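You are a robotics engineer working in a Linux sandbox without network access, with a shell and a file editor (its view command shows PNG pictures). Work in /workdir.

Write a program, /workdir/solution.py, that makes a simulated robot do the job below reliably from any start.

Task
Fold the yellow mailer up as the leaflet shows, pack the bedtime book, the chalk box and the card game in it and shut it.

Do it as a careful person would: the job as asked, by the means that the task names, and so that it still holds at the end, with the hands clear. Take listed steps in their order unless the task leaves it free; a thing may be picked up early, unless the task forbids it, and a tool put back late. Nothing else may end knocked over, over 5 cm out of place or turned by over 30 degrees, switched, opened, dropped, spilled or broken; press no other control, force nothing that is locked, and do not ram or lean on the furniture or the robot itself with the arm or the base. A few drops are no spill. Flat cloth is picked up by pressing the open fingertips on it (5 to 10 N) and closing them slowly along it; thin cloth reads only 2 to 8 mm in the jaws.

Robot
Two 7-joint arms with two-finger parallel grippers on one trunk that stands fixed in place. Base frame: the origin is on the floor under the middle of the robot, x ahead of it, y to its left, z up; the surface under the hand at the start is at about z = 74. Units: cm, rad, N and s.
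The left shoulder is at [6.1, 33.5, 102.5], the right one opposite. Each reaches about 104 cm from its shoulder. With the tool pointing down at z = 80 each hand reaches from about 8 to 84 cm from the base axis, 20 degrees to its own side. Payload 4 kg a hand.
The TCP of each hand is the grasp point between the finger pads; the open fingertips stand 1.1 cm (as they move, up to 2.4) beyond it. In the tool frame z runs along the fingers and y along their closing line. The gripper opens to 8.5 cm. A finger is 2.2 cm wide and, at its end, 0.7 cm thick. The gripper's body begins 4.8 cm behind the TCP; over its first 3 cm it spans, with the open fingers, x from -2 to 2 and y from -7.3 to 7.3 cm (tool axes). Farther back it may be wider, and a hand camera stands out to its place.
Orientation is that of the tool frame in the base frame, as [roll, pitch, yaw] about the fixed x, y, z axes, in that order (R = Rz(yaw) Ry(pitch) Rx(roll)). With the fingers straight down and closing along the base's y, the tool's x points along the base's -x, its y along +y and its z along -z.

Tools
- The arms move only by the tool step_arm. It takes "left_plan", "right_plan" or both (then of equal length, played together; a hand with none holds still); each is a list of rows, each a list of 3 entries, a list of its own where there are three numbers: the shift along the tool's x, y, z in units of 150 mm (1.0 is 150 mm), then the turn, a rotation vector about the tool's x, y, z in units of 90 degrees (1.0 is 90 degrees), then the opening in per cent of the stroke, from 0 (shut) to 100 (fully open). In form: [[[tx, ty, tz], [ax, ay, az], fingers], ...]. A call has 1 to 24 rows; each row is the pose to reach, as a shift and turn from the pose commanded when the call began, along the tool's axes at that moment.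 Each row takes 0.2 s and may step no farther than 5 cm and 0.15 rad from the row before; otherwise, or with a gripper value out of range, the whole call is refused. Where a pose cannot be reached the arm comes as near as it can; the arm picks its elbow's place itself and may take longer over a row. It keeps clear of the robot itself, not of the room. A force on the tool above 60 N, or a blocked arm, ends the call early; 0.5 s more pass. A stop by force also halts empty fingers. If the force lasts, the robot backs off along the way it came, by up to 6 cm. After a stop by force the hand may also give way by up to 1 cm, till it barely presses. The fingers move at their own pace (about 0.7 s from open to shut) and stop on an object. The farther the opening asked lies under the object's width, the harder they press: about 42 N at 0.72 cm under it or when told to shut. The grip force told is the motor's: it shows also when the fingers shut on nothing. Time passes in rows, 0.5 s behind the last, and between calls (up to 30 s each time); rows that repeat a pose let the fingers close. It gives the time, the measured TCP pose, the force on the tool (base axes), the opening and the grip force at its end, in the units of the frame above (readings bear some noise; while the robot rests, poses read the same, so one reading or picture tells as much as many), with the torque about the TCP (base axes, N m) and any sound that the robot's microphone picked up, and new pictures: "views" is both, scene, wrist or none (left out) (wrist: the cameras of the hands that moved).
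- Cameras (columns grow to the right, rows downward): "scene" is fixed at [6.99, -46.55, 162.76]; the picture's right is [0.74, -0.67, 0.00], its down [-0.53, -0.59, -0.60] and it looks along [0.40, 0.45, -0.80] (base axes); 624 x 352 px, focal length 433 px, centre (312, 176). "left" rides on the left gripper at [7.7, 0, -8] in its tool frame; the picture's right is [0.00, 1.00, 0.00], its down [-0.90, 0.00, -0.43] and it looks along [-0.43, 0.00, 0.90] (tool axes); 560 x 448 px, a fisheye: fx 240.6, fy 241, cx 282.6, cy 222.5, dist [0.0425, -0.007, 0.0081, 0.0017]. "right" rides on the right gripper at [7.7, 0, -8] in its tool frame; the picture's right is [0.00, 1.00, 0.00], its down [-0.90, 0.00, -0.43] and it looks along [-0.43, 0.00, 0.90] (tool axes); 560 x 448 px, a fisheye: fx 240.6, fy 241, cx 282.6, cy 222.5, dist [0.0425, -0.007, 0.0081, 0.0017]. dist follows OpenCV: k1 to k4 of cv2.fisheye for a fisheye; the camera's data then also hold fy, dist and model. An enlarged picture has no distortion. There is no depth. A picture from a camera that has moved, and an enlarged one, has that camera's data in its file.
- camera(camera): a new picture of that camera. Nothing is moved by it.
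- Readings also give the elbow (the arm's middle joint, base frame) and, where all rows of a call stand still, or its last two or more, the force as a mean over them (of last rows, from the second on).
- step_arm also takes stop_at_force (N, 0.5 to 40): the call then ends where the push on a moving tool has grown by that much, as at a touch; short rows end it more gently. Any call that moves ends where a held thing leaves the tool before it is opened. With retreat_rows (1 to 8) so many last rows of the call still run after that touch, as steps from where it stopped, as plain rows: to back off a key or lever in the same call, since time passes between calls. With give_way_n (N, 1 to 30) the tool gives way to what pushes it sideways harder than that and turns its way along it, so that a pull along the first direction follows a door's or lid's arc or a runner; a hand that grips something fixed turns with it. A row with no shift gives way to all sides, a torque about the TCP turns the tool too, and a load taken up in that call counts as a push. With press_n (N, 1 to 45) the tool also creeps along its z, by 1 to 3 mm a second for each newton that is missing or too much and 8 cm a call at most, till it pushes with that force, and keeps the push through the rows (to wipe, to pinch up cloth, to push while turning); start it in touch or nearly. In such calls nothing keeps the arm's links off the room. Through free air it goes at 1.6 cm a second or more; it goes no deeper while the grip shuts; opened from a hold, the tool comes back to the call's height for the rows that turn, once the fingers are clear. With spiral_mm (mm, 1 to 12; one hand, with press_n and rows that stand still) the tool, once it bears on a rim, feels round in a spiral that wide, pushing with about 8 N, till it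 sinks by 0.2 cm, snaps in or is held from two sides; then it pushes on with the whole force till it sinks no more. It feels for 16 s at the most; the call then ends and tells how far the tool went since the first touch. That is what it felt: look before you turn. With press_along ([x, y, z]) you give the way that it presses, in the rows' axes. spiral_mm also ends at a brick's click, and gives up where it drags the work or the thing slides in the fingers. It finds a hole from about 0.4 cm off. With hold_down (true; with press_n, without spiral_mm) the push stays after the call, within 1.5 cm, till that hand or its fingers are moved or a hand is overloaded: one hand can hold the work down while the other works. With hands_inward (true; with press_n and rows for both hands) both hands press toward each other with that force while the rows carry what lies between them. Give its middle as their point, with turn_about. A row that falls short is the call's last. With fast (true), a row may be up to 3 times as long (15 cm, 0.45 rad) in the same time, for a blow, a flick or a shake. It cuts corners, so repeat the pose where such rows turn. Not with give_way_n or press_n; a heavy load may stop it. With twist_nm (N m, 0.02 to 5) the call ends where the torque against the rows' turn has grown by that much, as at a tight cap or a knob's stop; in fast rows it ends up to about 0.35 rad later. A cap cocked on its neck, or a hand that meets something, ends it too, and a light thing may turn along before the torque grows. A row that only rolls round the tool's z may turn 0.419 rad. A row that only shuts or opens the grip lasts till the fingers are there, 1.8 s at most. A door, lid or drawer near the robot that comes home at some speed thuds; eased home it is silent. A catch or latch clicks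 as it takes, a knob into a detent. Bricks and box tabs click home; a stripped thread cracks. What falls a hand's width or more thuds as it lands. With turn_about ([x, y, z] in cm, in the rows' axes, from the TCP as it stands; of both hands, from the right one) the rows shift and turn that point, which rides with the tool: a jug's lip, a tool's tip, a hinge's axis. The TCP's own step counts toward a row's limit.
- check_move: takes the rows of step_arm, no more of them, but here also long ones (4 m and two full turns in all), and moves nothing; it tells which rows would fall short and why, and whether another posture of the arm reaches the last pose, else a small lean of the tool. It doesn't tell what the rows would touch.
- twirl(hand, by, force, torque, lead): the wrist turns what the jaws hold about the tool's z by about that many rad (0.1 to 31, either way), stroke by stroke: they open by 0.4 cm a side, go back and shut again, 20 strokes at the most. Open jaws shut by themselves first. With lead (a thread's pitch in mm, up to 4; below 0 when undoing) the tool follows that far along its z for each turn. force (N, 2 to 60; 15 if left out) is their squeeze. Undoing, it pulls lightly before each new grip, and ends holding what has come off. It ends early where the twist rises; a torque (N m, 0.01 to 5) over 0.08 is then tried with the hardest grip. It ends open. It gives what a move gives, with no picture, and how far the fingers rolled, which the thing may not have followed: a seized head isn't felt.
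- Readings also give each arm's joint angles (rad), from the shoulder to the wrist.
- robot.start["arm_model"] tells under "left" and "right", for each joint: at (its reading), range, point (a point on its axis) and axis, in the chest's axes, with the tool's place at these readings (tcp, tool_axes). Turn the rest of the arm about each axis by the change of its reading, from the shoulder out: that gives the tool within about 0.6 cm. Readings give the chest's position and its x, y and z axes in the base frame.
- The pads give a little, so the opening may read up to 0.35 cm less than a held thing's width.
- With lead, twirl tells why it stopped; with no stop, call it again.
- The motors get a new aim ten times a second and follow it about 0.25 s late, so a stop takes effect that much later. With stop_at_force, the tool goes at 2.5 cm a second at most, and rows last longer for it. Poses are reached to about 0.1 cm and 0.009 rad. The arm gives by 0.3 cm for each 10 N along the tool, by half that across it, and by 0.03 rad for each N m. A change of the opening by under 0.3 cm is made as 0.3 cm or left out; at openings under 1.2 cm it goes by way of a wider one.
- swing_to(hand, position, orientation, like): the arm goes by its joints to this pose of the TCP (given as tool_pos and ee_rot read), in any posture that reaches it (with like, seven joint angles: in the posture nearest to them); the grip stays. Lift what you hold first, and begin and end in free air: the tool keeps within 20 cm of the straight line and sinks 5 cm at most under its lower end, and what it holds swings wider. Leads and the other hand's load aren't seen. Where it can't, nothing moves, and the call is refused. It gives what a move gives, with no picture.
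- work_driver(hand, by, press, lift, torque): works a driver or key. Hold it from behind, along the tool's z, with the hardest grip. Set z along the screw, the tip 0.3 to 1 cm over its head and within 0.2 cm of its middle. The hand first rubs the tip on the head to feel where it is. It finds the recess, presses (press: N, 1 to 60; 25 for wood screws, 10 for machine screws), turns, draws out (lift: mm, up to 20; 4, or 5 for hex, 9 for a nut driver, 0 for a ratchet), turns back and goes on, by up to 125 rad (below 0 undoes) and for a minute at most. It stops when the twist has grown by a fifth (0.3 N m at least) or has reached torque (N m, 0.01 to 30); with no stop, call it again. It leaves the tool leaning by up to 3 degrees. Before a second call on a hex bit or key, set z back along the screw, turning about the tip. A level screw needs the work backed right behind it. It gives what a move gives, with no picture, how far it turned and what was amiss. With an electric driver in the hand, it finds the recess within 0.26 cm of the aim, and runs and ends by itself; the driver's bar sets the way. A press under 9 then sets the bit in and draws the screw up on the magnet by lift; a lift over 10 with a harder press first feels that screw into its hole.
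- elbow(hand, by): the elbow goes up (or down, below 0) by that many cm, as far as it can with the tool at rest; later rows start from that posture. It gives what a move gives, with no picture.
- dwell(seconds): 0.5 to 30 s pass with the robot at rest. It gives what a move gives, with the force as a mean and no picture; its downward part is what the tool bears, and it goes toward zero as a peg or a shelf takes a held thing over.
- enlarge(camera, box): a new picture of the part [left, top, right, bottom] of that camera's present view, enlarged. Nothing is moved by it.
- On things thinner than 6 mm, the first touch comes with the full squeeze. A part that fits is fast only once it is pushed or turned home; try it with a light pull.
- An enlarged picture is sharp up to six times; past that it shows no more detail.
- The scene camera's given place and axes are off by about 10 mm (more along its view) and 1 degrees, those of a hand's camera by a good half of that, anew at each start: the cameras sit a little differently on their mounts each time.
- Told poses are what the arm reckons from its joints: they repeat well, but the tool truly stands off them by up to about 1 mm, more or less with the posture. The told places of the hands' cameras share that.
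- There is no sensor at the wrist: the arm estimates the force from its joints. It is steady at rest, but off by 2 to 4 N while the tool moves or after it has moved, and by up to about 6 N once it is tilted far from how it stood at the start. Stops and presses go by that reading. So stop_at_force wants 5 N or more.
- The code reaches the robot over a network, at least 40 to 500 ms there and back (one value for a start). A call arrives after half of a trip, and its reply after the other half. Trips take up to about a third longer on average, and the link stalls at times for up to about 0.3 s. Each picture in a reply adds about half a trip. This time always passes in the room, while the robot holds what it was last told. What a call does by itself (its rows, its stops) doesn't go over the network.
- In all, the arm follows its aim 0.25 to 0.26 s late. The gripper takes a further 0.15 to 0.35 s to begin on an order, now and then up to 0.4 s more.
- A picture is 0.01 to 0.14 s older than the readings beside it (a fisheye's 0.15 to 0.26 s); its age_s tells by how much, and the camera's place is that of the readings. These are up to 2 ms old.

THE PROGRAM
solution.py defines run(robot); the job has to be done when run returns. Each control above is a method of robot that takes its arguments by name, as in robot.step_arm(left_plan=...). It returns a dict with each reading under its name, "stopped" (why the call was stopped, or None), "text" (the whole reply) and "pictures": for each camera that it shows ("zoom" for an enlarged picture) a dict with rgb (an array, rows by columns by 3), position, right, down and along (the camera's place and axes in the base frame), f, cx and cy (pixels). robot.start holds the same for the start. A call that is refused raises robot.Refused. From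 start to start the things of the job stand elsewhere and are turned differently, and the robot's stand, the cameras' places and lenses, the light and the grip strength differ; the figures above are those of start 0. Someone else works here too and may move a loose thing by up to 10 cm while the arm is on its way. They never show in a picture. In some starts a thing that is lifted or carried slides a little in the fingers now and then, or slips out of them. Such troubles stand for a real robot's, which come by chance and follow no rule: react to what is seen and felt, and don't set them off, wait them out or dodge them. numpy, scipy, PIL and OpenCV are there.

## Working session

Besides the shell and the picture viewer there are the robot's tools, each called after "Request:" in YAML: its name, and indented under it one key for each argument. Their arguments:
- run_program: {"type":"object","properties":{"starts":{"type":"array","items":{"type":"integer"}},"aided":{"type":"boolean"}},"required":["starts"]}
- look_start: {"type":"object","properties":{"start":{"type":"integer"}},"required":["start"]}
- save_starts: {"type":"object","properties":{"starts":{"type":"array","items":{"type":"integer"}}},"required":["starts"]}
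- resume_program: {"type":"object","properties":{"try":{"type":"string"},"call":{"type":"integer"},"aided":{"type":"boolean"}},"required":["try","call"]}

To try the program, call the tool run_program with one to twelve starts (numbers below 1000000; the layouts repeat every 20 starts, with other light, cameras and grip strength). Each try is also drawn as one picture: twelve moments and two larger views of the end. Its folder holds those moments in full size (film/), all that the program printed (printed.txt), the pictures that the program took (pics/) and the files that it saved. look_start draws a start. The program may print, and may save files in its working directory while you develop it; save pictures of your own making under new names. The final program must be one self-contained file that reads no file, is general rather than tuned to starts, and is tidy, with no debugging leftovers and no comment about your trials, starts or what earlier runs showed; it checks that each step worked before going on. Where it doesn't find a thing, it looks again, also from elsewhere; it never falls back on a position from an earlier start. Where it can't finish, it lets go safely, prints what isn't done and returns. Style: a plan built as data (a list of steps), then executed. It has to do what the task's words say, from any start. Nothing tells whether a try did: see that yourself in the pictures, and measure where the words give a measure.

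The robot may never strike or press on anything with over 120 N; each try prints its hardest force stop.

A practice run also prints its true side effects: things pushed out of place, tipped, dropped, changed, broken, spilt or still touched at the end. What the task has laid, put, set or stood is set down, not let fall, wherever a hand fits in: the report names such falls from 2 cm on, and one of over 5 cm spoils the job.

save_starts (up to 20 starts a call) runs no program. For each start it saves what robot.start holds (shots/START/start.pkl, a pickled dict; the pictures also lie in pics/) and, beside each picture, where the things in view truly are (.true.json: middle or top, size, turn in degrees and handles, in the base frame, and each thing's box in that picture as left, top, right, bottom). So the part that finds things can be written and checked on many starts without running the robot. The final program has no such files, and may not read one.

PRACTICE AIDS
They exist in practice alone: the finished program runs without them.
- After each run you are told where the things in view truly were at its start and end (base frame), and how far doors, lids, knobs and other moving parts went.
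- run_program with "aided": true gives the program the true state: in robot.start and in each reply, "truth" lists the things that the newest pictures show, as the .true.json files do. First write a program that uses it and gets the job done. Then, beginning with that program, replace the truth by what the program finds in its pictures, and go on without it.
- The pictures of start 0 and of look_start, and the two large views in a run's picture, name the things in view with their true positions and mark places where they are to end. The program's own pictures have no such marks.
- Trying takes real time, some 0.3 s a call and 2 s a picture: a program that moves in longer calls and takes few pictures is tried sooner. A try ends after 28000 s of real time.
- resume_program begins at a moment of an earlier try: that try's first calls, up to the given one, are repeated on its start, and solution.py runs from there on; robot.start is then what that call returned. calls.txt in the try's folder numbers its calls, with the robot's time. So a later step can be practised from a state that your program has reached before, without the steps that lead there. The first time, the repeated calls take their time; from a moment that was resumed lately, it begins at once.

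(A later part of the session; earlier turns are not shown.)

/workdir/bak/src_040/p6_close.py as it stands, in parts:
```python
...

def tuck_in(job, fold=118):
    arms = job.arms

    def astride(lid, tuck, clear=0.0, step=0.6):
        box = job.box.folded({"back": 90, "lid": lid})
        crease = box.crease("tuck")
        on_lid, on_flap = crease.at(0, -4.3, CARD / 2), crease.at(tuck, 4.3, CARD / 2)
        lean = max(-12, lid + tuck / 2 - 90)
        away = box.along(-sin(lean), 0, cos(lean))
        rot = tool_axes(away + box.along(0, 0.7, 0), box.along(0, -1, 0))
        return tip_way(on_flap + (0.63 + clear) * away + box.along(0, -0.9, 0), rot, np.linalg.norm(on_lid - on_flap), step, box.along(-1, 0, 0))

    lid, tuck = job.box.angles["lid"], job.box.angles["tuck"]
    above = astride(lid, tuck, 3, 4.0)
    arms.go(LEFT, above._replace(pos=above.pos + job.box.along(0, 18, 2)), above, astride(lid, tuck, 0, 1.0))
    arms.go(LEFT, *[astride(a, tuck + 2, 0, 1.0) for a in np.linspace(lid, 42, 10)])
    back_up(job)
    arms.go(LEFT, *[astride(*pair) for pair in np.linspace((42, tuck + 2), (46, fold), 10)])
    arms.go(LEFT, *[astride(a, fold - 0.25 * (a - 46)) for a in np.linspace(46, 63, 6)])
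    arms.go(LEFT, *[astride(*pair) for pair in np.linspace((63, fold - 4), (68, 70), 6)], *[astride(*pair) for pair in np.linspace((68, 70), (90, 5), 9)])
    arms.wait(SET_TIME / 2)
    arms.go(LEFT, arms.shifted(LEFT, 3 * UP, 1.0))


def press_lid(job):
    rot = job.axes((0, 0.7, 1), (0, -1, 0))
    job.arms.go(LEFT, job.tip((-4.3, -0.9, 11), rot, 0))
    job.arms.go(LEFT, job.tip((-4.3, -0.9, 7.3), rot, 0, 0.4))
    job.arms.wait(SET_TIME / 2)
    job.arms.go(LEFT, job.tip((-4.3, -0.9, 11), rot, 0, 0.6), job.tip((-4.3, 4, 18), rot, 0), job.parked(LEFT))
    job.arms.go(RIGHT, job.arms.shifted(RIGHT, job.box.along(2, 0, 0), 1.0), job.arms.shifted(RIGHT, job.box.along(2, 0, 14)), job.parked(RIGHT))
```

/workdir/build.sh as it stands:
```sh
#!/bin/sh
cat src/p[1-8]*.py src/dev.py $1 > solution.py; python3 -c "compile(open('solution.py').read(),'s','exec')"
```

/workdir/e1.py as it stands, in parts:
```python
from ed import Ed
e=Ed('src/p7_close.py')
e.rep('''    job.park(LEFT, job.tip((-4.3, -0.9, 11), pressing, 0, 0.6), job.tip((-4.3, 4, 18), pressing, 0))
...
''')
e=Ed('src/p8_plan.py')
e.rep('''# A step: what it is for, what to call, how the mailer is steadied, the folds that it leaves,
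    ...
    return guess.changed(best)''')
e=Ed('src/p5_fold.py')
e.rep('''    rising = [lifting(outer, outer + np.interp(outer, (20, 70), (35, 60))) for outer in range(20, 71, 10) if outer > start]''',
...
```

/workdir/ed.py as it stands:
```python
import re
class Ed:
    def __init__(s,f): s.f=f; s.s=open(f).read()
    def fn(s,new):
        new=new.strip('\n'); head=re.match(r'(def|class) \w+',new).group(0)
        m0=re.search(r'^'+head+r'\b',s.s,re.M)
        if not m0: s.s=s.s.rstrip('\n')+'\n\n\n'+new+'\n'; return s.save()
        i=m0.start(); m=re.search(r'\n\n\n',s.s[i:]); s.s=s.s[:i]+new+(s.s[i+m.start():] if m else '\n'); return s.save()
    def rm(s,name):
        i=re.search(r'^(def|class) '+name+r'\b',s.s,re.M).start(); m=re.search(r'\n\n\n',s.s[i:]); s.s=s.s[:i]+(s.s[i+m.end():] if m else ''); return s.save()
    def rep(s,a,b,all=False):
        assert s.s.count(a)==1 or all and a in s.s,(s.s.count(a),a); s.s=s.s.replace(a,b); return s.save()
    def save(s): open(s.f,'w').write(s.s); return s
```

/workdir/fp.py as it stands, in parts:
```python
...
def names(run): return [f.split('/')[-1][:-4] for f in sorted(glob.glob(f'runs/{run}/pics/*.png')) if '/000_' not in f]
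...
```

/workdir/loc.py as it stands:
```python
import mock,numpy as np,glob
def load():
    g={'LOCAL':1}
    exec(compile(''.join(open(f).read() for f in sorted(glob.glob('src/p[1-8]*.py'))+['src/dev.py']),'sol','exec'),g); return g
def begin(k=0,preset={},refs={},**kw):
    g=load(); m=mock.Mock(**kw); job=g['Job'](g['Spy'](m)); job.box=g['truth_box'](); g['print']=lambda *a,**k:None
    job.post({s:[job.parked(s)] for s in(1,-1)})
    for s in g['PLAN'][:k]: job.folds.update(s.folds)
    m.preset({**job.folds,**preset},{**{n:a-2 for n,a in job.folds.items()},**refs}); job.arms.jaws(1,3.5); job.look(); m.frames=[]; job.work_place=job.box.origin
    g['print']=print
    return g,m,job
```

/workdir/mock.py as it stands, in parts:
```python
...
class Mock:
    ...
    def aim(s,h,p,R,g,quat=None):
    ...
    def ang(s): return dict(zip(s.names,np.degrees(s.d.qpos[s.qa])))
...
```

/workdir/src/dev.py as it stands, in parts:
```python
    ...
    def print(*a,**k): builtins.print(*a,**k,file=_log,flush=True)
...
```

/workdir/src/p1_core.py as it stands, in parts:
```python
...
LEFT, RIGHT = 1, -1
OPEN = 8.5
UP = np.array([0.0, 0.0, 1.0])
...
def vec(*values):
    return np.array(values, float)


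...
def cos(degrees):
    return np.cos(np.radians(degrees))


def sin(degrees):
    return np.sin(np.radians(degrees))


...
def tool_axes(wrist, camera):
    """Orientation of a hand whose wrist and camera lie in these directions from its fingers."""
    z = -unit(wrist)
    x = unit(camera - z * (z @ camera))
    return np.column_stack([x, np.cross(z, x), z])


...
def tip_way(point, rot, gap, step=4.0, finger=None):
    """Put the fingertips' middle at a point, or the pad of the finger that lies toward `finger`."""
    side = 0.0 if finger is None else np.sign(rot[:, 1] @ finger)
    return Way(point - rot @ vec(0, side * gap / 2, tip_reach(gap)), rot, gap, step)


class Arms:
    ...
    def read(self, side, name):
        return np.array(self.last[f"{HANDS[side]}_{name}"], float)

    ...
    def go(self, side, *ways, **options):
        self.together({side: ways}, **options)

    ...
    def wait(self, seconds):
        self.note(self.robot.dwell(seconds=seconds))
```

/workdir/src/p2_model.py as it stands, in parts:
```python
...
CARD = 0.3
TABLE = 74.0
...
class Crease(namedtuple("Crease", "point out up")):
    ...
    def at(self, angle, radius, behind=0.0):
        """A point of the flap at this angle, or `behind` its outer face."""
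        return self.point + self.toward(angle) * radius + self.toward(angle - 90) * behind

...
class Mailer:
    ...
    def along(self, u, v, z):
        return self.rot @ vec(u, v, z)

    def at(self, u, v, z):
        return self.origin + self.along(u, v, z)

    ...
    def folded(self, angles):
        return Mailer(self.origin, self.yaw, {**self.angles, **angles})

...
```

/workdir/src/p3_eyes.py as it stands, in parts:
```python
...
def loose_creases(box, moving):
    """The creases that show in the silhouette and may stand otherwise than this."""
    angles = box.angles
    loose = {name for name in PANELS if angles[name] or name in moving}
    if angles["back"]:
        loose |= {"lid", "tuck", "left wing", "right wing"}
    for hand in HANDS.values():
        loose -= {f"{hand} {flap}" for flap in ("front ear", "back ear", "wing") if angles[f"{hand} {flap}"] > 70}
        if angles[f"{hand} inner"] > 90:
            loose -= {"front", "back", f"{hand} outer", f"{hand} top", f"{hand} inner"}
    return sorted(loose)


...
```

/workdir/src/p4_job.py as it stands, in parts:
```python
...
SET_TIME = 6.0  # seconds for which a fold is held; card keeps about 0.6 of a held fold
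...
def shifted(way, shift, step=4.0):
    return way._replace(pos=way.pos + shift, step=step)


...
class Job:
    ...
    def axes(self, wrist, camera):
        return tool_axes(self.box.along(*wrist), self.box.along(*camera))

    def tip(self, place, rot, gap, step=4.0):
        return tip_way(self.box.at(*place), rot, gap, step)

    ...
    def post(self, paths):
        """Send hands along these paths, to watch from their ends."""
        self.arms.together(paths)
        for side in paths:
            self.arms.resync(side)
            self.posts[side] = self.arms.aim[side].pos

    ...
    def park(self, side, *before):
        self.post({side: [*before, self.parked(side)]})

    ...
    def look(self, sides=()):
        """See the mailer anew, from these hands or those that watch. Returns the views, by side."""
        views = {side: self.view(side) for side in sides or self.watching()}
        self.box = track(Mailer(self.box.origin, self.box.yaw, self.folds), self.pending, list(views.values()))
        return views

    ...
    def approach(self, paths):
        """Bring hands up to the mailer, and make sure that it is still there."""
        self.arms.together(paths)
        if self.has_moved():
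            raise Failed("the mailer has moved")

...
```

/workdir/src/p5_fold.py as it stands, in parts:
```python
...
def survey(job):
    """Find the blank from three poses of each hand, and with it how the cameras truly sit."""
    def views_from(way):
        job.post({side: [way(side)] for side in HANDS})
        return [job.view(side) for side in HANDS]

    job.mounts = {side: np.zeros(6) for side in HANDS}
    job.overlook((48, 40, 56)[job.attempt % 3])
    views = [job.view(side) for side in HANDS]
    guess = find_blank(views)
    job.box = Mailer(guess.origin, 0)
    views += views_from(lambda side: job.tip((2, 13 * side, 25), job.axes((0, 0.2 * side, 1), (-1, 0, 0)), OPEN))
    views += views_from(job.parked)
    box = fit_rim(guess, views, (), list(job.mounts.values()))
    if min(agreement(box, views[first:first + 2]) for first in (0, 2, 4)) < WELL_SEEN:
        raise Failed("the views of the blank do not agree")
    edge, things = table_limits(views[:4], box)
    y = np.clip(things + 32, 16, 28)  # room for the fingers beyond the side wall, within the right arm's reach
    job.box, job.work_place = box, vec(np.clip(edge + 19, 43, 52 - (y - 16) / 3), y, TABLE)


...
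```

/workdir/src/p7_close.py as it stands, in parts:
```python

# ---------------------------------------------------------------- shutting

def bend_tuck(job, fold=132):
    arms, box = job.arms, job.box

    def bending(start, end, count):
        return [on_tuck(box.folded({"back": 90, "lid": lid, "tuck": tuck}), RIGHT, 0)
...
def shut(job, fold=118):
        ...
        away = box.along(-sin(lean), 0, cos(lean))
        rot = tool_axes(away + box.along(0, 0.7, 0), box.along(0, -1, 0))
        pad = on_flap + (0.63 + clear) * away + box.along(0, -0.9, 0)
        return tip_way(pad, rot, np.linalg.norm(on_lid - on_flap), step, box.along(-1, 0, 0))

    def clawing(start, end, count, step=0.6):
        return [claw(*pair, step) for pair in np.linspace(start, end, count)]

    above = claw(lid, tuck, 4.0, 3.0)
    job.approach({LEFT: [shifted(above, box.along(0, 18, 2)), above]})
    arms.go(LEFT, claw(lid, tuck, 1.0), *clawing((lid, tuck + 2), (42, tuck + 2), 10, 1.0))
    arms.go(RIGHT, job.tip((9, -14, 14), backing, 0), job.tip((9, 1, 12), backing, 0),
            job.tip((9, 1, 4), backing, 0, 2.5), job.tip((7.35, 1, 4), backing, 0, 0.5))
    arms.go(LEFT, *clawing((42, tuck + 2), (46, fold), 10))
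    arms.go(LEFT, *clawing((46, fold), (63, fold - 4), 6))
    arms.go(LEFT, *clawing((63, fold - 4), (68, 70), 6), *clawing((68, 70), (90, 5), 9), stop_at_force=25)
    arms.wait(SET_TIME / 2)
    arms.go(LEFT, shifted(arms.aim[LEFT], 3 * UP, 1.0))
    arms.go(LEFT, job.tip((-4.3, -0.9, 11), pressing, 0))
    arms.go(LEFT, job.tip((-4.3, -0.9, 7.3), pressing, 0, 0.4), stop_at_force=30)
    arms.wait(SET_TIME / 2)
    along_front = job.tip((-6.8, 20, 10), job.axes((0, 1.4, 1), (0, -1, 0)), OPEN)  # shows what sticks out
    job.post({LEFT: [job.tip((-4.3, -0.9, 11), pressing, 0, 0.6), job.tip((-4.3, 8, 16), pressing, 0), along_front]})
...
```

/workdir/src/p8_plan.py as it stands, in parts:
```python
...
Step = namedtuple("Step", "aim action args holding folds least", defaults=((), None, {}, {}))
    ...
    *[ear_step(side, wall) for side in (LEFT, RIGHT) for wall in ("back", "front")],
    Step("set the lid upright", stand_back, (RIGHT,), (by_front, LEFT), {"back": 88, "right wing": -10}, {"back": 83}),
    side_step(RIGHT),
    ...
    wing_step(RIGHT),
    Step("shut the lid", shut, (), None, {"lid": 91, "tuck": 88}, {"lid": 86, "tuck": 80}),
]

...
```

```bash
cd /workdir && cp src/p7_close.py bak/p7_054.py && python3 - <<'EOF'
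from ed import Ed
e=Ed('src/p7_close.py')
e.rm('shut')
e.fn('''
def along_front(job):
    """The left hand low beside the mailer, from where it shows if the lid or the tuck flap sticks out."""
    return job.tip((-6.8, 20, 10), job.axes((0, 1.4, 1), (0, -1, 0)), OPEN)
''')
e.fn('''
def over_lid(job, v, height, step=4.0):
    return job.tip((-4.3, v, height), job.axes((0, 0.7, 1), (0, -1, 0)), 0, step)
''')
e.fn('''
def tuck_in(job, fold=118):
    """Lower the lid with a finger on it and one on the tuck flap, and steer the flap in behind the front wall.

    The right hand stands behind the mailer meanwhile, so that it doesn't slide away."""
    arms, box = job.arms, job.box
    lid, tuck = box.angles["lid"], box.angles["tuck"]
    backing = job.axes((0.42, -0.9, 1), (1, 0, 0))

    def claw(lid, tuck, step=0.6, clear=0.0):
        crease = box.folded({"back": 90, "lid": lid}).crease("tuck")
        on_lid, on_flap = crease.at(0, -4.3, CARD / 2), crease.at(tuck, 4.3, CARD / 2)
        lean = max(-12, lid + tuck / 2 - 90)
        away = box.along(-sin(lean), 0, cos(lean))
        rot = tool_axes(away + box.along(0, 0.7, 0), box.along(0, -1, 0))
        pad = on_flap + (0.63 + clear) * away + box.along(0, -0.9, 0)
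        return tip_way(pad, rot, np.linalg.norm(on_lid - on_flap), step, box.along(-1, 0, 0))

    def clawing(start, end, count, step=0.6):
        return [claw(*pair, step) for pair in np.linspace(start, end, count)]

    if lid > TUCKED_IN:
        return
    above, narrow, halfway = claw(lid, tuck, 4.0, 3.0), (max(lid, 18), 98), (max(lid, 42), 105)
    job.approach({LEFT: [shifted(above, box.along(0, 18, 2)), above]})
    arms.go(LEFT, *clawing((lid, tuck), narrow, 7), *clawing(narrow, halfway, 7), stop_at_force=20)
    arms.go(RIGHT, job.tip((9, -14, 14), backing, 0), job.tip((9, 1, 12), backing, 0),
            job.tip((9, 1, 4), backing, 0, 2.5), job.tip((7.35, 1, 4), backing, 0, 0.5))
    arms.go(LEFT, *clawing(halfway, (halfway[0] + 4, fold), 6))
    arms.go(LEFT, *clawing((halfway[0] + 4, fold), (63, fold - 4), 6))
    arms.go(LEFT, *clawing((63, fold - 4), (68, 70), 6), *clawing((68, 70), (90, 5), 9), stop_at_force=25)
    arms.wait(SET_TIME / 2)
    job.post({LEFT: [shifted(arms.aim[LEFT], 3 * UP, 1.0), over_lid(job, 8, 16), along_front(job)]})
    job.park(RIGHT, job.tip((9.35, 1, 4), backing, 0, 1.0), job.tip((9.35, 1, 18), backing, 0))
''')
e.fn('''
def press_home(job):
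    job.approach({LEFT: [over_lid(job, 8, 16), over_lid(job, -0.9, 11)]})
    job.arms.go(LEFT, over_lid(job, -0.9, 7.3, 0.4), stop_at_force=30)
    job.arms.wait(SET_TIME / 2)
    job.post({LEFT: [over_lid(job, -0.9, 11, 0.6), over_lid(job, 8, 16), along_front(job)]})
''')
e.rep("shutting\n\n","shutting\n\nTUCKED_IN = 70  # the lid stays down this far only if the tuck flap is behind the front wall\n\n\n")
e=Ed('src/p8_plan.py')
e.rep('''    Step("shut the lid", shut, (), None, {"lid": 91, "tuck": 88}, {"lid": 86, "tuck": 80}),
''','''    Step("tuck the flap in", tuck_in, (), None, {"lid": 88, "tuck": 91}, {"lid": TUCKED_IN}),
    Step("press the lid home", press_home, (), None, {"lid": 91, "tuck": 88}, {"lid": 86, "tuck": 80}),
''')
e=Ed('src/p5_fold.py')
e.rep('''    job.box, job.work_place = box, vec(np.clip(edge + 19, 43, 52 - (y - 16) / 3), y, TABLE)
''','''    x = np.clip(edge + 19, 43, 52 - (y - 16) / 3)
    if x < edge + 15.5:  # with no table for a finger before the front wall, that wall has to jut out
        x = min(x, edge + 11.5)
    job.box, job.work_place = box, vec(x, y, TABLE)
''')
EOF
cat > t3.py <<'EOF'
from loc import *
import sys
def trial(old,dx=0,**kw):
    g,m,job=begin(18,{**{h+n:90 for h in('left ','right ') for n in('top','inner')},'lid':-1,'left wing':96,'right wing':96},{'lid':-1},c=(47.5,20.5),yaw=0,items=True,**{'mut':.3,**kw})
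    m.mx[m.names.index('tuck')]=127; out=[]
    g['print']=lambda *a,**k: out.append(' '.join(map(str,a)))
    job.box=g['Mailer'](job.box.origin+(dx,0,0),0,job.box.angles); job.has_moved=lambda *a:False
    if old: exec(open('bak/p7_054.py').read(),g)
    try: g['shut' if old else 'tuck_in'](job)
    except g['Failed'] as e: out.append(str(e)[:40])
    a=m.ang(); print('old' if old else 'new',dx,kw,'|',out[1][14:75],'| END l=%d t=%d'%(a['lid'],a['tuck']),out[-1][:40] if '[' not in out[-1] else '',flush=True)
for kw in({},dict(mu=.15),dict(mut=.12),dict(dx=-.8),dict(dx=-2),dict(dx=.8)):
    for old in(1,0): trial(old,**kw)
EOF
time python3 t3.py
```

```text
old 0 {} | 1 L[-1  0  2] g6.9 e137 (47.6 20.5 0.0 0 t0) b=91 l=41  #34 L | END l=82 t=75 force
new 0 {} |  t12 L[0 0 1] g5.7 e136 (49.6 20.5 0.0 0 t0) b=91 l=40  #36 L | END l=75 t=75 force 60
old 0 {'mu': 0.15} | 1 L[-1  0  1] g6.9 e137 (47.5 20.5 0.0 0 t0) b=91 l=42  #34 L | END l=83 t=74 force
new 0 {'mu': 0.15} |  t12 L[-1  0  1] g5.7 e136 (48.6 20.5 0.0 0 t0) l=43  #36 La  | END l=51 t=75 
old 0 {'mut': 0.12} | 1 L[-1  0  2] g6.9 e137 (47.6 20.5 0.0 0 t0) b=91 l=41  #34 L | END l=82 t=75 force
new 0 {'mut': 0.12} |  t12 L[0 0 1] g5.7 e136 (49.6 20.5 0.0 0 t0) b=91 l=40  #36 L | END l=75 t=75 force 60
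old -0.8 {} | 1 L[0 0 1] g6.9 e137 (47.5 20.5 0.0 0 t0) b=91 l=44  #34 La p | END l=82 t=75 force
new -0.8 {} |  t12 L[0 0 1] g5.7 e137 (49.0 20.5 0.0 0 t0) b=91 l=41  #36 L | END l=78 t=75 force 60
old -2 {} | 1 L[0 0 1] g6.9 e137 (47.6 20.5 0.0 0 t0) b=91 l=50  #34 La p | END l=78 t=75 force 60
new -2 {} |  t12 L[0 0 1] g5.7 e137 (48.1 20.5 0.0 0 t0) b=91 l=42  #36 L | END l=77 t=75 force 60
old 0.8 {} | 1 L[-1  0  1] g6.9 e136 (48.1 20.5 0.0 0 t0) b=91 l=43  #34 L | END l=82 t=75 force
new 0.8 {} |  t12 L[-1  0  2] g5.7 e136 (49.9 20.5 0.0 0 t0) l=41  #36 La  | END l=50 t=75 force 60
real	0m32.314s
user	0m31.837s
sys	0m0.080s
```

```bash
cd /workdir && sed -n 89,93p mock.py; sed -n 104,107p mock.py; sed -i "s/m.mx\[m.names.index('tuck')\]=127; //; s/{'lid':-1},c=/{'lid':-1,'tuck':69},c=/" t3.py; python3 t3.py
```

```text
    def preset(s,ang,refs={}):
        for n,a in ang.items():
            i=s.m.joint(n).qposadr[0]; s.d.qpos[i]=np.radians(a); s.m.qpos_spring[i]=np.radians(refs.get(n,max(0,a-10)))
        for i in range(30): s.tick()
        s.start=s.reply()
    def tick(s):
        mujoco.mj_step(s.m,s.d,10); q=s.d.qpos[s.qa]; r=s.m.qpos_spring[s.qa]
        s.mx=np.maximum(getattr(s,'mx',0*q),np.maximum(abs(q),(abs(r)+.122)/.58*(abs(r)>.01))); e=.122+(.955-s.set)*s.mx
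        s.m.qpos_spring[s.qa]=r+(np.clip(r,q-e,q+e)-r)*0.01/1.5; s.m.dof_frictionloss[s.qa-1]=s.m.jnt_stiffness[s.m.dof_jntid[s.qa-1]]*(.01+.06*s.mx)
old 0 {} | 1 L[0 0 1] g7.0 e136 (47.5 20.5 0.0 0 t0) b=91 l=40 t=78  #34 | END l=90 t=88 
new 0 {} |  t12 L[-1  0  3] g5.7 e136 (47.7 20.5 0.0 0 t0) l=32 t=96  #3 | END l=88 t=90 
old 0 {'mu': 0.15} | 1 L[0 0 1] g7.0 e136 (47.5 20.5 0.0 0 t0) b=91 l=41 t=76  #34 | END l=90 t=88 
new 0 {'mu': 0.15} |  t12 L[-1  0  1] g5.7 e136 (48.0 20.5 0.0 0 t0) l=35 t=93  #3 | END l=88 t=90 
old 0 {'mut': 0.12} | 1 L[0 0 1] g7.0 e136 (47.5 20.5 0.0 0 t0) b=91 l=40 t=78  #34 | END l=90 t=88 
new 0 {'mut': 0.12} |  t12 L[-1  0  3] g5.7 e136 (47.7 20.5 0.0 0 t0) l=32 t=96  #3 | END l=88 t=90 
old -0.8 {} | 1 L[0 0 1] g7.0 e137 (47.5 20.5 0.0 0 t0) b=91 l=44 t=77  #34 | END l=90 t=88 
new -0.8 {} |  t12 L[-1  0  3] g5.7 e137 (47.6 20.5 0.0 0 t0) b=91 l=34 t=9 | END l=88 t=90 
old -2 {} | 1 L[0 0 1] g7.0 e137 (47.5 20.5 0.0 0 t0) b=91 l=50 t=77  #34 | END l=49 t=76 force 60
new -2 {} |  t12 L[0 0 1] g5.7 e137 (47.5 20.5 0.0 0 t0) b=91 l=39 t=78   | END l=49 t=78 force 60
old 0.8 {} | 1 L[-1  0  1] g7.0 e136 (47.5 20.5 0.0 0 t0) b=91 l=40 t=83   | END l=90 t=88 
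new 0.8 {} |  t12 L[-1  0  1] g5.7 e136 (48.3 20.5 0.0 0 t0) l=35 t=97  #3 | END l=88 t=90 
```

```bash
cd /workdir && python3 - <<'EOF'
from ed import Ed
e=Ed('src/p7_close.py')
e.rep("above, narrow, halfway = claw(lid, tuck, 4.0, 3.0), (max(lid, 18), 98), (max(lid, 42), 105)","above = claw(lid, tuck, 4.0, 3.0)")
e.rep("arms.go(LEFT, *clawing((lid, tuck), narrow, 7), *clawing(narrow, halfway, 7), stop_at_force=20)","arms.go(LEFT, claw(lid, tuck, 1.0), *clawing((lid, tuck + 2), (42, tuck + 2), 10, 1.0), stop_at_force=14)")
e.rep("*clawing(halfway, (halfway[0] + 4, fold), 6)","*clawing((42, tuck + 2), (46, fold), 10)")
e.rep("*clawing((halfway[0] + 4, fold), (63","*clawing((46, fold), (63")
EOF
cat > t3.py <<'EOF'
from loc import *
import sys
def trial(l,t,dx=0,**kw):
    g,m,job=begin(18,{**{h+n:90 for h in('left ','right ') for n in('top','inner')},'lid':l,'tuck':t,'left wing':96,'right wing':96},{'lid':l*.87,'tuck':66},c=(47.5,20.5),yaw=0,items=True,**{'mut':.3,**kw})
    out=[]; g['print']=lambda *a,**k: out.append(' '.join(map(str,a)))
    job.box=g['Mailer'](job.box.origin+(dx,0,0),0,job.box.angles); job.has_moved=lambda *a:False
    try: g['tuck_in'](job); job.look(); g['press_home'](job)
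    except g['Failed'] as e: out.append(str(e)[:40])
    a=m.ang(); print(l,t,dx,kw,'|',[o.split(')')[1].split('#')[0].strip() for o in out if 'tuck_in' in o and ' L[' in o][:5],'| END l=%d t=%d'%(a['lid'],a['tuck']),out[-1][:40] if '[' not in out[-1] else '',flush=True)
for l,t in((0,75),(8,75),(25,75),(35,75),(45,70),(56,59),(60,59),(56,75)): trial(l,t)
EOF
python3 t3.py
```

```text
0 75 0 {} | ['', 'b=91 l=40 t=76', 'l=47 t=114', 'l=64 t=110', 'f=87 l=89 t=90'] | END l=91 t=88 
8 75 0 {} | ['', 'b=91 l=40 t=76', 'l=47 t=114', 'l=64 t=110', 'f=87 l=89 t=90'] | END l=91 t=88 
25 75 0 {} | ['', 'l=42 t=75', 'l=48 t=113', 'l=64 t=110', 'f=87 b=91 l=89 t=90'] | END l=91 t=88 
35 75 0 {} | ['', 'l=42', 'l=49 t=112', 'l=65 t=109', 'f=87 b=91 l=89 t=90'] | END l=91 t=88 
45 70 0 {} | ['', '', 'b=87 l=52 t=110', 'l=68 t=108', 'f=87 b=91 l=89 t=90'] | END l=91 t=88 
56 59 0 {} | ['', '', 'b=87 l=65 t=95', 'l=77 t=84', 'b=91 l=86 t=59'] | END l=60 t=59 
60 59 0 {} | ['', '', 'b=87 l=75 t=85', 'l=82 t=75', 'b=91 l=86 t=59'] | END l=64 t=59 
56 75 0 {} | ['', '', 'b=87 l=66 t=95', 'l=77 t=83', 'b=91 l=86 t=59'] | END l=60 t=59 
```

```bash
cd /workdir && ./build.sh && cat sm
```

```text
#!/bin/sh
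# sm run-prefix : troubles only
for d in runs/$1*/; do echo "== $d $(grep -E '^\[' $d/log.txt | tail -1 | cut -d' ' -f1,3)"; grep -E "^[a-zA-Z]|!\[" $d/log.txt | grep -vE "^(LOOK|STEP|FLAP|GIFT|SYNC)|heard: click(, click)?'\]|(square|raise_front|raise_back).*left hand\): the held thing left|lay_down.*as much as was asked|!\['stops so far[^']*'\]" | sed -E 's/^(\[[0-9]+\] [a-z_]+:[0-9]+).*!\[/\1 [/; s/; the commanded pose.*//' | cut -c1-${2:-170}; done
```

Request:
run_program:
  starts: [296,27,274]
  aided: true

```text
start 296: the program ran to its end; ended at 628 s after 293 calls; force stops 0; side effects: none; picture: runs/059_start296/film.png
truly, at the start (base frame, cm): yellow mailer middle [55.3, 3.3, 74.1], turned -57.0 degrees; bedtime book middle [61.9, -30.4, 75.3], turned -13.0 degrees; yellow mailer inside top [55.7, 3.5, 74.3], turned -57.0 degrees; chalk box middle [70.4, -32.4, 75.3], turned -103.0 degrees; card game middle [79.0, -34.4, 75.3], turned -103.0 degrees; gift tray middle [70.4, -32.4, 74.5], turned -103.0 degrees; yellow mailer left front ear middle [40.5, 8.3, 74.1], turned to -0.0 degrees (shut 90.0, open 0.0); yellow mailer left outer wall middle [48.0, 14.6, 74.1], turned to 0.0 degrees (shut 90.0, open 0.0); yellow mailer left wall top middle [45.8, 18.0, 74.1], turned to 0.0 degrees (shut 90.0, open 0.0); yellow mailer left inner wall middle [43.7, 21.3, 74.1], turned to 0.0 degrees (shut 90.0, open 0.0); yellow mailer front wall middle [47.1, -2.0, 74.1], turned to 0.0 degrees (shut 90.0, open 0.0); yellow mailer right front ear middle [53.9, -12.2, 74.1], turned to -0.0 degrees (shut 90.0, open 0.0); yellow mailer left back ear middle [56.7, 18.9, 74.1], turned to 0.0 degrees (shut 90.0, open 0.0); yellow mailer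 right inner wall middle [67.0, -14.6, 74.1], turned to 0.0 degrees (shut 90.0, open 0.0); yellow mailer back wall middle [63.6, 8.7, 74.1], turned to -0.0 degrees (shut 90.0, open 0.0); yellow mailer right wall top middle [64.8, -11.3, 74.1], turned to 0.0 degrees (shut 90.0, open 0.0)
truly, at the end (base frame, cm): yellow mailer left wall top middle [47.3, 29.9, 81.4], turned to 92.6 degrees (shut 90.0, open 0.0); yellow mailer left outer wall middle [47.3, 30.2, 77.8], turned to 89.6 degrees (shut 90.0, open 0.0); yellow mailer left inner wall middle [47.3, 29.5, 77.8], turned to 86.9 degrees (shut 90.0, open 0.0); yellow mailer left lid wing middle [47.4, 28.8, 78.5], turned to 96.2 degrees (shut 90.0, open 0.0); yellow mailer front wall middle [41.0, 20.4, 77.8], turned to 89.3 degrees (shut 90.0, open 0.0); yellow mailer tuck flap middle [41.3, 20.4, 77.7], turned to 88.5 degrees (shut 90.0, open 0.0); yellow mailer lid middle [47.2, 20.4, 81.2], turned to 91.2 degrees (shut 90.0, open 0.0); yellow mailer right wall top middle [47.1, 10.8, 81.5], turned to 85.7 degrees (shut 90.0, open 0.0); yellow mailer back wall middle [53.3, 20.3, 77.8], turned to 91.0 degrees (shut 90.0, open 0.0); yellow mailer right outer wall middle [47.1, 10.5, 77.8], turned to 89.6 degrees (shut 90.0, open 0.0); yellow mailer right lid wing middle [47.2, 11.9, 78.5], turned to 96.1 degrees (shut 90.0, open 0.0); yellow mailer right inner wall middle [47.1, 11.2, 77.9], turned to 93.8 degrees (shut 90.0, open 0.0)
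truly, parts that move: yellow mailer left front ear turns from 90 (shut) to 0 (open) degrees: -0 at the start, -57.3 to 153.3 on the way, 89.6 at the end; yellow mailer left outer wall turns from 90 (shut) to 0 (open) degrees: 0 at the start, -12.1 to 90.3 on the way, 89.6 at the end; yellow mailer left wall top turns from 90 (shut) to 0 (open) degrees: 0 at the start, -0.5 to 99.7 on the way, 92.6 at the end; yellow mailer left inner wall turns from 90 (shut) to 0 (open) degrees: 0 at the start, 0 to 109.9 on the way, 86.9 at the end; yellow mailer front wall turns from 90 (shut) to 0 (open) degrees: 0 at the start, 0 to 154.7 on the way, 89.3 at the end; yellow mailer right front ear turns from 90 (shut) to 0 (open) degrees: -0 at the start, -57.3 to 154.4 on the way, 89.6 at the end; yellow mailer left back ear turns from 90 (shut) to 0 (open) degrees: 0 at the start, -44.4 to 147.3 on the way, 89.6 at the end; yellow mailer right inner wall turns from 90 (shut) to 0 (open) degrees: 0 at the start, 0 to 110 on the way, 93.8 at the end

start 27: the program ran to its end; ended at 718 s after 293 calls; force stops 0; side effects: none; picture: runs/059_start27/film.png
truly, at the start (base frame, cm): yellow mailer middle [52.5, 11.3, 74.1], turned -85.0 degrees; bedtime book middle [60.5, -25.4, 75.3], turned -1.0 degrees; yellow mailer inside top [52.9, 11.3, 74.3], turned -85.0 degrees; chalk box middle [69.3, -25.5, 75.3], turned -91.0 degrees; card game middle [78.1, -25.7, 75.3], turned -91.0 degrees; yellow mailer back wall middle [62.3, 12.2, 74.1], turned to -0.0 degrees (shut 90.0, open 0.0); yellow mailer front wall middle [42.8, 10.4, 74.1], turned to 0.0 degrees (shut 90.0, open 0.0); yellow mailer left outer wall middle [51.3, 24.7, 74.1], turned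 to 0.0 degrees (shut 90.0, open 0.0); yellow mailer left back ear middle [61.0, 24.4, 74.1], turned to 0.0 degrees (shut 90.0, open 0.0); yellow mailer left front ear middle [41.7, 22.6, 74.1], turned to -0.0 degrees (shut 90.0, open 0.0); yellow mailer right outer wall middle [53.7, -2.2, 74.1], turned to 0.0 degrees (shut 90.0, open 0.0); yellow mailer left wall top middle [50.9, 28.7, 74.1], turned to 0.0 degrees (shut 90.0, open 0.0); yellow mailer right back ear middle [63.2, -0.1, 74.1], turned to 0.0 degrees (shut 90.0, open 0.0); yellow mailer right front ear middle [44.0, -1.8, 74.1], turned to -0.0 degrees (shut 90.0, open 0.0); gift tray middle [69.3, -25.5, 74.5], turned -91.0 degrees; yellow mailer lid middle [71.8, 13.0, 74.1], turned to -0.0 degrees (shut 90.0, open 0.0)
truly, at the end (base frame, cm): yellow mailer left wall top middle [47.5, 30.2, 81.5], turned to 88.9 degrees (shut 90.0, open 0.0); yellow mailer left outer wall middle [47.5, 30.5, 77.8], turned to 89.6 degrees (shut 90.0, open 0.0); yellow mailer left inner wall middle [47.5, 29.8, 77.9], turned to 90.5 degrees (shut 90.0, open 0.0); yellow mailer left lid wing middle [47.6, 29.0, 78.5], turned to 97.3 degrees (shut 90.0, open 0.0); yellow mailer front wall middle [41.3, 20.6, 77.8], turned to 89.3 degrees (shut 90.0, open 0.0); yellow mailer tuck flap middle [41.6, 20.6, 77.7], turned to 88.5 degrees (shut 90.0, open 0.0); yellow mailer lid middle [47.5, 20.6, 81.2], turned to 91.2 degrees (shut 90.0, open 0.0); yellow mailer right wall top middle [47.5, 11.1, 81.5], turned to 88.7 degrees (shut 90.0, open 0.0); yellow mailer back wall middle [53.6, 20.7, 77.8], turned to 91.0 degrees (shut 90.0, open 0.0); yellow mailer right outer wall middle [47.5, 10.8, 77.8], turned to 89.6 degrees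 (shut 90.0, open 0.0); yellow mailer right lid wing middle [47.6, 12.3, 78.5], turned to 96.6 degrees (shut 90.0, open 0.0); yellow mailer right inner wall middle [47.5, 11.5, 77.9], turned to 90.7 degrees (shut 90.0, open 0.0); gift tray middle [69.3, -25.5, 74.5], turned -91.0 degrees
truly, parts that move: yellow mailer back wall turns from 90 (shut) to 0 (open) degrees: -0 at the start, -0.1 to 91.1 on the way, 91 at the end; yellow mailer front wall turns from 90 (shut) to 0 (open) degrees: 0 at the start, 0 to 157.7 on the way, 89.3 at the end; yellow mailer left outer wall turns from 90 (shut) to 0 (open) degrees: 0 at the start, -3.6 to 90.3 on the way, 89.6 at the end; yellow mailer left back ear turns from 90 (shut) to 0 (open) degrees: 0 at the start, -38.9 to 145.9 on the way, 89.6 at the end; yellow mailer left front ear turns from 90 (shut) to 0 (open) degrees: -0 at the start, -66.8 to 152.3 on the way, 89.5 at the end; yellow mailer right outer wall turns from 90 (shut) to 0 (open) degrees: 0 at the start, 0 to 90.4 on the way, 89.6 at the end; yellow mailer left wall top turns from 90 (shut) to 0 (open) degrees: 0 at the start, -0.6 to 99.7 on the way, 88.9 at the end; yellow mailer right back ear turns from 90 (shut) to 0 (open) degrees: 0 at the start, -51.6 to 145.2 on the way, 89.5 at the end

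start 274: the program ran to its end; ended at 691 s after 291 calls; force stops 0; side effects: none; picture: runs/059_start274/film.png
truly, at the start (base frame, cm): yellow mailer middle [43.1, 13.9, 74.1], turned -139.0 degrees; bedtime book middle [38.8, -23.2, 75.3], turned -6.0 degrees; yellow mailer inside top [43.3, 13.6, 74.3], turned -139.0 degrees; chalk box middle [47.5, -24.2, 75.3], turned -96.0 degrees; card game middle [56.2, -25.1, 75.3], turned -96.0 degrees; yellow mailer left outer wall middle [53.3, 22.8, 74.1], turned to 0.0 degrees (shut 90.0, open 0.0); yellow mailer left wall top middle [56.3, 25.4, 74.1], turned to 0.0 degrees (shut 90.0, open 0.0); gift tray middle [47.5, -24.2, 74.5], turned -96.0 degrees; yellow mailer left back ear middle [58.7, 14.6, 74.1], turned to 0.0 degrees (shut 90.0, open 0.0); yellow mailer left front ear middle [46.0, 29.3, 74.1], turned to -0.0 degrees (shut 90.0, open 0.0); yellow mailer left inner wall middle [59.2, 27.9, 74.1], turned to 0.0 degrees (shut 90.0, open 0.0); yellow mailer back wall middle [49.5, 6.5, 74.1], turned to -0.0 degrees (shut 90.0, open 0.0); yellow mailer front wall middle [36.7, 21.3, 74.1], turned to 0.0 degrees (shut 90.0, open 0.0); yellow mailer left lid wing middle [64.4, 6.7, 74.1], turned to 0.0 degrees (shut 90.0, open 0.0); yellow mailer lid middle [55.8, -0.8, 74.1], turned to 0.0 degrees (shut 90.0, open 0.0); yellow mailer right outer wall middle [32.8, 5.1, 74.1], turned to -0.0 degrees (shut 90.0, open 0.0)
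truly, at the end (base frame, cm): yellow mailer left wall top middle [47.5, 29.7, 81.5], turned to 86.6 degrees (shut 90.0, open 0.0); yellow mailer left outer wall middle [47.5, 30.0, 77.8], turned to 89.6 degrees (shut 90.0, open 0.0); yellow mailer left inner wall middle [47.5, 29.3, 77.9], turned to 92.8 degrees (shut 90.0, open 0.0); yellow mailer left lid wing middle [47.6, 28.6, 78.5], turned to 95.8 degrees (shut 90.0, open 0.0); yellow mailer front wall middle [41.2, 20.3, 77.8], turned to 89.3 degrees (shut 90.0, open 0.0); yellow mailer tuck flap middle [41.5, 20.3, 77.7], turned to 88.5 degrees (shut 90.0, open 0.0); yellow mailer lid middle [47.4, 20.2, 81.2], turned to 91.2 degrees (shut 90.0, open 0.0); yellow mailer right wall top middle [47.2, 10.6, 81.4], turned to 91.8 degrees (shut 90.0, open 0.0); yellow mailer back wall middle [53.4, 20.1, 77.8], turned to 91.0 degrees (shut 90.0, open 0.0); yellow mailer right outer wall middle [47.2, 10.3, 77.8], turned to 89.6 degrees (shut 90.0, open 0.0); yellow mailer right lid wing middle [47.3, 11.8, 78.5], turned to 96.8 degrees (shut 90.0, open 0.0); yellow mailer right inner wall middle [47.2, 11.0, 77.8], turned to 87.7 degrees (shut 90.0, open 0.0); gift tray middle [47.5, -24.2, 74.5], turned -96.0 degrees
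truly, parts that move: yellow mailer left outer wall turns from 90 (shut) to 0 (open) degrees: 0 at the start, -10.8 to 90.3 on the way, 89.6 at the end; yellow mailer left wall top turns from 90 (shut) to 0 (open) degrees: 0 at the start, -0.6 to 99.5 on the way, 86.6 at the end; yellow mailer left back ear turns from 90 (shut) to 0 (open) degrees: 0 at the start, -44.4 to 145.1 on the way, 89.6 at the end; yellow mailer left front ear turns from 90 (shut) to 0 (open) degrees: -0 at the start, -65.3 to 155 on the way, 89.6 at the end; yellow mailer left inner wall turns from 90 (shut) to 0 (open) degrees: 0 at the start, 0 to 110 on the way, 92.8 at the end; yellow mailer back wall turns from 90 (shut) to 0 (open) degrees: -0 at the start, -0.2 to 91.1 on the way, 91 at the end; yellow mailer front wall turns from 90 (shut) to 0 (open) degrees: 0 at the start, 0 to 157.2 on the way, 89.3 at the end; yellow mailer left lid wing turns from 90 (shut) to 0 (open) degrees: 0 at the start, 0 to 161 on the way, 95.8 at the end
```

```bash
cd /workdir; cp -r src bak/src_059; ./sm 059; for r in runs/059_*; do echo == $r; sed -n '/STEP 2 /,/STEP 3 /p' $r/log.txt | grep lift_edge | cut -c1-110; done; sed -n '/STEP 18/,$p' runs/059_start27/log.txt | cut -c1-130; for r in runs/059_*; do sed -n '/STEP 18/,$p' $r/log.txt | grep LOOK | tail -3; done
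```

```text
== runs/059_start27/ [291] t717
The mailer is folded, packed and shut.
== runs/059_start274/ [289] t690
The mailer is folded, packed and shut.
== runs/059_start296/ [291] t628
The mailer is folded, packed and shut.
== runs/059_start27
[26] lift_edge:11 t44 R[-11  -3   3] g0.0 e128 (49.5 15.9 0.0 1 t0)   
[27] lift_edge:13 t47 R[-13  -3   2] g0.0 e130 (49.6 15.9 0.0 1 t0) f=23  
[28] lift_edge:14 t51 L[-1  4 33] g5.3 e120 R[-13  -3   3] g0.0 e130 (49.7 15.9 0.0 1 t0)   
[29] lift_edge:15 t53 R[ 2 -1 -1] g0.0 e130 (49.6 15.9 0.0 1 t0) f=9  
[30] lift_edge:11 t56 R[-14  -3   1] g0.0 e129 (49.6 15.9 0.0 1 t0)   
[31] lift_edge:13 t60 R[-4 -2  1] g0.0 e130 (49.6 15.9 0.0 1 t0) f=61  
[32] lift_edge:14 t64 L[-2  4 33] g5.3 e120 R[-3 -1  1] g0.0 e130 (49.6 15.9 0.0 1 t0)   
[33] lift_edge:15 t67 R[ 1 -2 -1] g0.0 e131 (49.6 15.9 0.0 1 t0) f=32  
== runs/059_start274
[26] lift_edge:11 t42 R[-17  -3   7] g0.0 e129 (46.5 16.2 0.0 -1 t0)   
[27] lift_edge:13 t45 R[-14   0   0] g0.0 e130 (46.8 16.2 0.0 -1 t0) f=21  
[28] lift_edge:14 t48 L[-1  6 35] g5.2 e122 R[-15  -1   0] g0.0 e130 (46.8 16.2 0.0 -1 t0)   
[29] lift_edge:15 t50 R[-1  1 -2] g0.0 e131 (46.8 16.2 0.0 -1 t0) f=7  
[30] lift_edge:11 t54 R[-14  -1   7] g0.0 e129 (46.8 16.2 0.0 -1 t0)   
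[31] lift_edge:13 t58 R[-10  -1   5] g0.0 e131 (46.9 16.2 0.0 -1 t0) f=56  
[32] lift_edge:14 t62 L[-1  6 35] g5.2 e122 R[-10   0   4] g0.0 e131 (46.9 16.2 0.0 -1 t0)   
[33] lift_edge:15 t63 R[ 0  0 -1] g0.0 e131 (46.9 16.2 0.0 -1 t0) f=29  
== runs/059_start296
[26] lift_edge:11 t36 R[-11  -3   4] g0.0 e128 (49.6 16.1 0.0 2 t0)   
[27] lift_edge:13 t38 R[-12  -3   1] g0.0 e130 (49.8 16.1 0.0 2 t0) f=23  
[28] lift_edge:14 t42 L[ 0  2 29] g5.2 e120 R[-12  -3   2] g0.0 e130 (49.8 16.1 0.0 2 t0)   
[29] lift_edge:15 t43 R[0 0 1] g0.0 e131 (49.8 16.1 0.0 2 t0) f=8  
[30] lift_edge:11 t47 R[-12  -2   2] g0.0 e129 (49.8 16.1 0.0 2 t0)   
[31] lift_edge:13 t51 R[-4  2  0] g0.0 e130 (49.8 16.1 0.0 2 t0) f=58  
[32] lift_edge:14 t54 L[-1  2 29] g5.2 e120 R[-3  2  0] g0.0 e130 (49.8 16.1 0.0 2 t0)   
[33] lift_edge:15 t56 R[0 1 1] g0.0 e131 (49.8 16.1 0.0 2 t0) f=30  
STEP 18 tuck the flap in
[271] let_go:1 t657 L[ 0 -2  1] g1.6 e128 (47.7 20.6 0.0 0 t0)   
[272] let_go:2 t661 L[ 1 -1  0] g8.5 e134 (47.7 20.6 0.0 0 t0)   
SYNC 1 [0.03, 0.14, 0.05] 0.000 False
LOOK2 (47.6 20.6 0.3) q0.98 err [-0.06, 0.04] 0.3 
[275] tuck_in:23 t665 L[0 1 2] g7.0 e134 (47.7 20.6 0.0 0 t0)   
LOOK1 (47.7 20.7 0.3) q0.96 err [-0.04, 0.11] 0.3 
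[277] tuck_in:24 t673 L[ 2 -2  4] g7.0 e135 (47.6 20.6 0.1 0 t0) t=80 l=38 b=91  
[278] tuck_in:25 t678 R[ 3 -1  0] g0.0 e115 (47.6 20.6 0.0 0 t0)   
[279] tuck_in:27 t682 L[-3 -1  4] g4.9 e136 (47.8 20.7 0.0 0 t0) t=114 l=43 chal[48.3, 20.8, 76.7] y0 t0  
[280] tuck_in:28 t685 L[-2 -3  5] g4.8 e129 (47.8 20.7 0.0 0 t0) l=60  
[281] tuck_in:29 t688 L[ 2 -1  5] g8.4 e134 (47.5 20.6 0.0 0 t0) t=90 l=89 bedt[48.0, 20.8, 75.1] y90 t0 card[48.0, 20.7, 78.3] y0
[282] tuck_in:30 t692 L[ 2 -1  4] g8.3 e134 R[ 2 -1  0] g0.0 e115 (47.5 20.6 0.0 0 t0)   
[283] tuck_in:31 t696 L[0 0 1] g8.5 e126 (47.5 20.6 0.0 0 t0)   
SYNC 1 [0.08, 0.06, 0.02] 0.003 False
[284] tuck_in:32 t700 R[ 3 -1  0] g8.5 e138 (47.5 20.6 0.0 0 t0)   
LOOK2 (47.5 20.7 0.6) q0.98 err [-0.03, 0.08] 0.6 l 85/89
STEP 19 press the lid home
[287] press_home:1 t705 L[1 0 0] g0.0 e136 (47.5 20.6 0.0 0 t0)   
LOOK1 (47.4 20.7 0.7) q0.95 err [-0.12, 0.11] 0.7 
[289] press_home:2 t709 L[-1  0 15] g0.0 e134 (47.5 20.6 0.0 0 t0) l=91 t=88  
[290] press_home:3 t712 L[-1  0 15] g0.0 e134 R[ 1 -1  2] g8.5 e138 (47.5 20.6 0.0 0 t0)   
[291] press_home:4 t717 L[0 0 1] g8.5 e126 (47.5 20.6 0.0 0 t0)   
SYNC 1 [0.11, 0.04, -0.01] 0.002 False
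LOOK2 (47.5 20.7 0.3) q0.98 err [-0.04, 0.07] 0.3 
The mailer is folded, packed and shut.
LOOK2 (47.5 20.7 0.6) q0.98 err [-0.03, 0.08] 0.6 l 85/89
LOOK1 (47.4 20.7 0.7) q0.95 err [-0.12, 0.11] 0.7 
LOOK2 (47.5 20.7 0.3) q0.98 err [-0.04, 0.07] 0.3 
LOOK2 (47.2 20.3 -0.5) q0.98 err [-0.1, 0.07] 0.5 
LOOK1 (47.2 20.2 -0.5) q0.93 err [-0.06, 0.01] 0.5 t 88/91
LOOK2 (47.2 20.2 -0.5) q0.98 err [-0.12, 0.05] 0.5 
LOOK2 (47.2 20.3 -0.3) q0.98 err [-0.02, -0.05] 0.7 
LOOK1 (47.0 20.3 -0.0) q0.94 err [-0.21, -0.05] 1.0 
LOOK2 (47.2 20.3 -0.5) q0.98 err [0.02, -0.06] 0.5 
```

```bash
cd /workdir && sed -i 's/x = min(x, edge + 11.5)/x = min(x, edge + 11)/' src/p5_fold.py && ./build.sh
```

```text
(no output)
```

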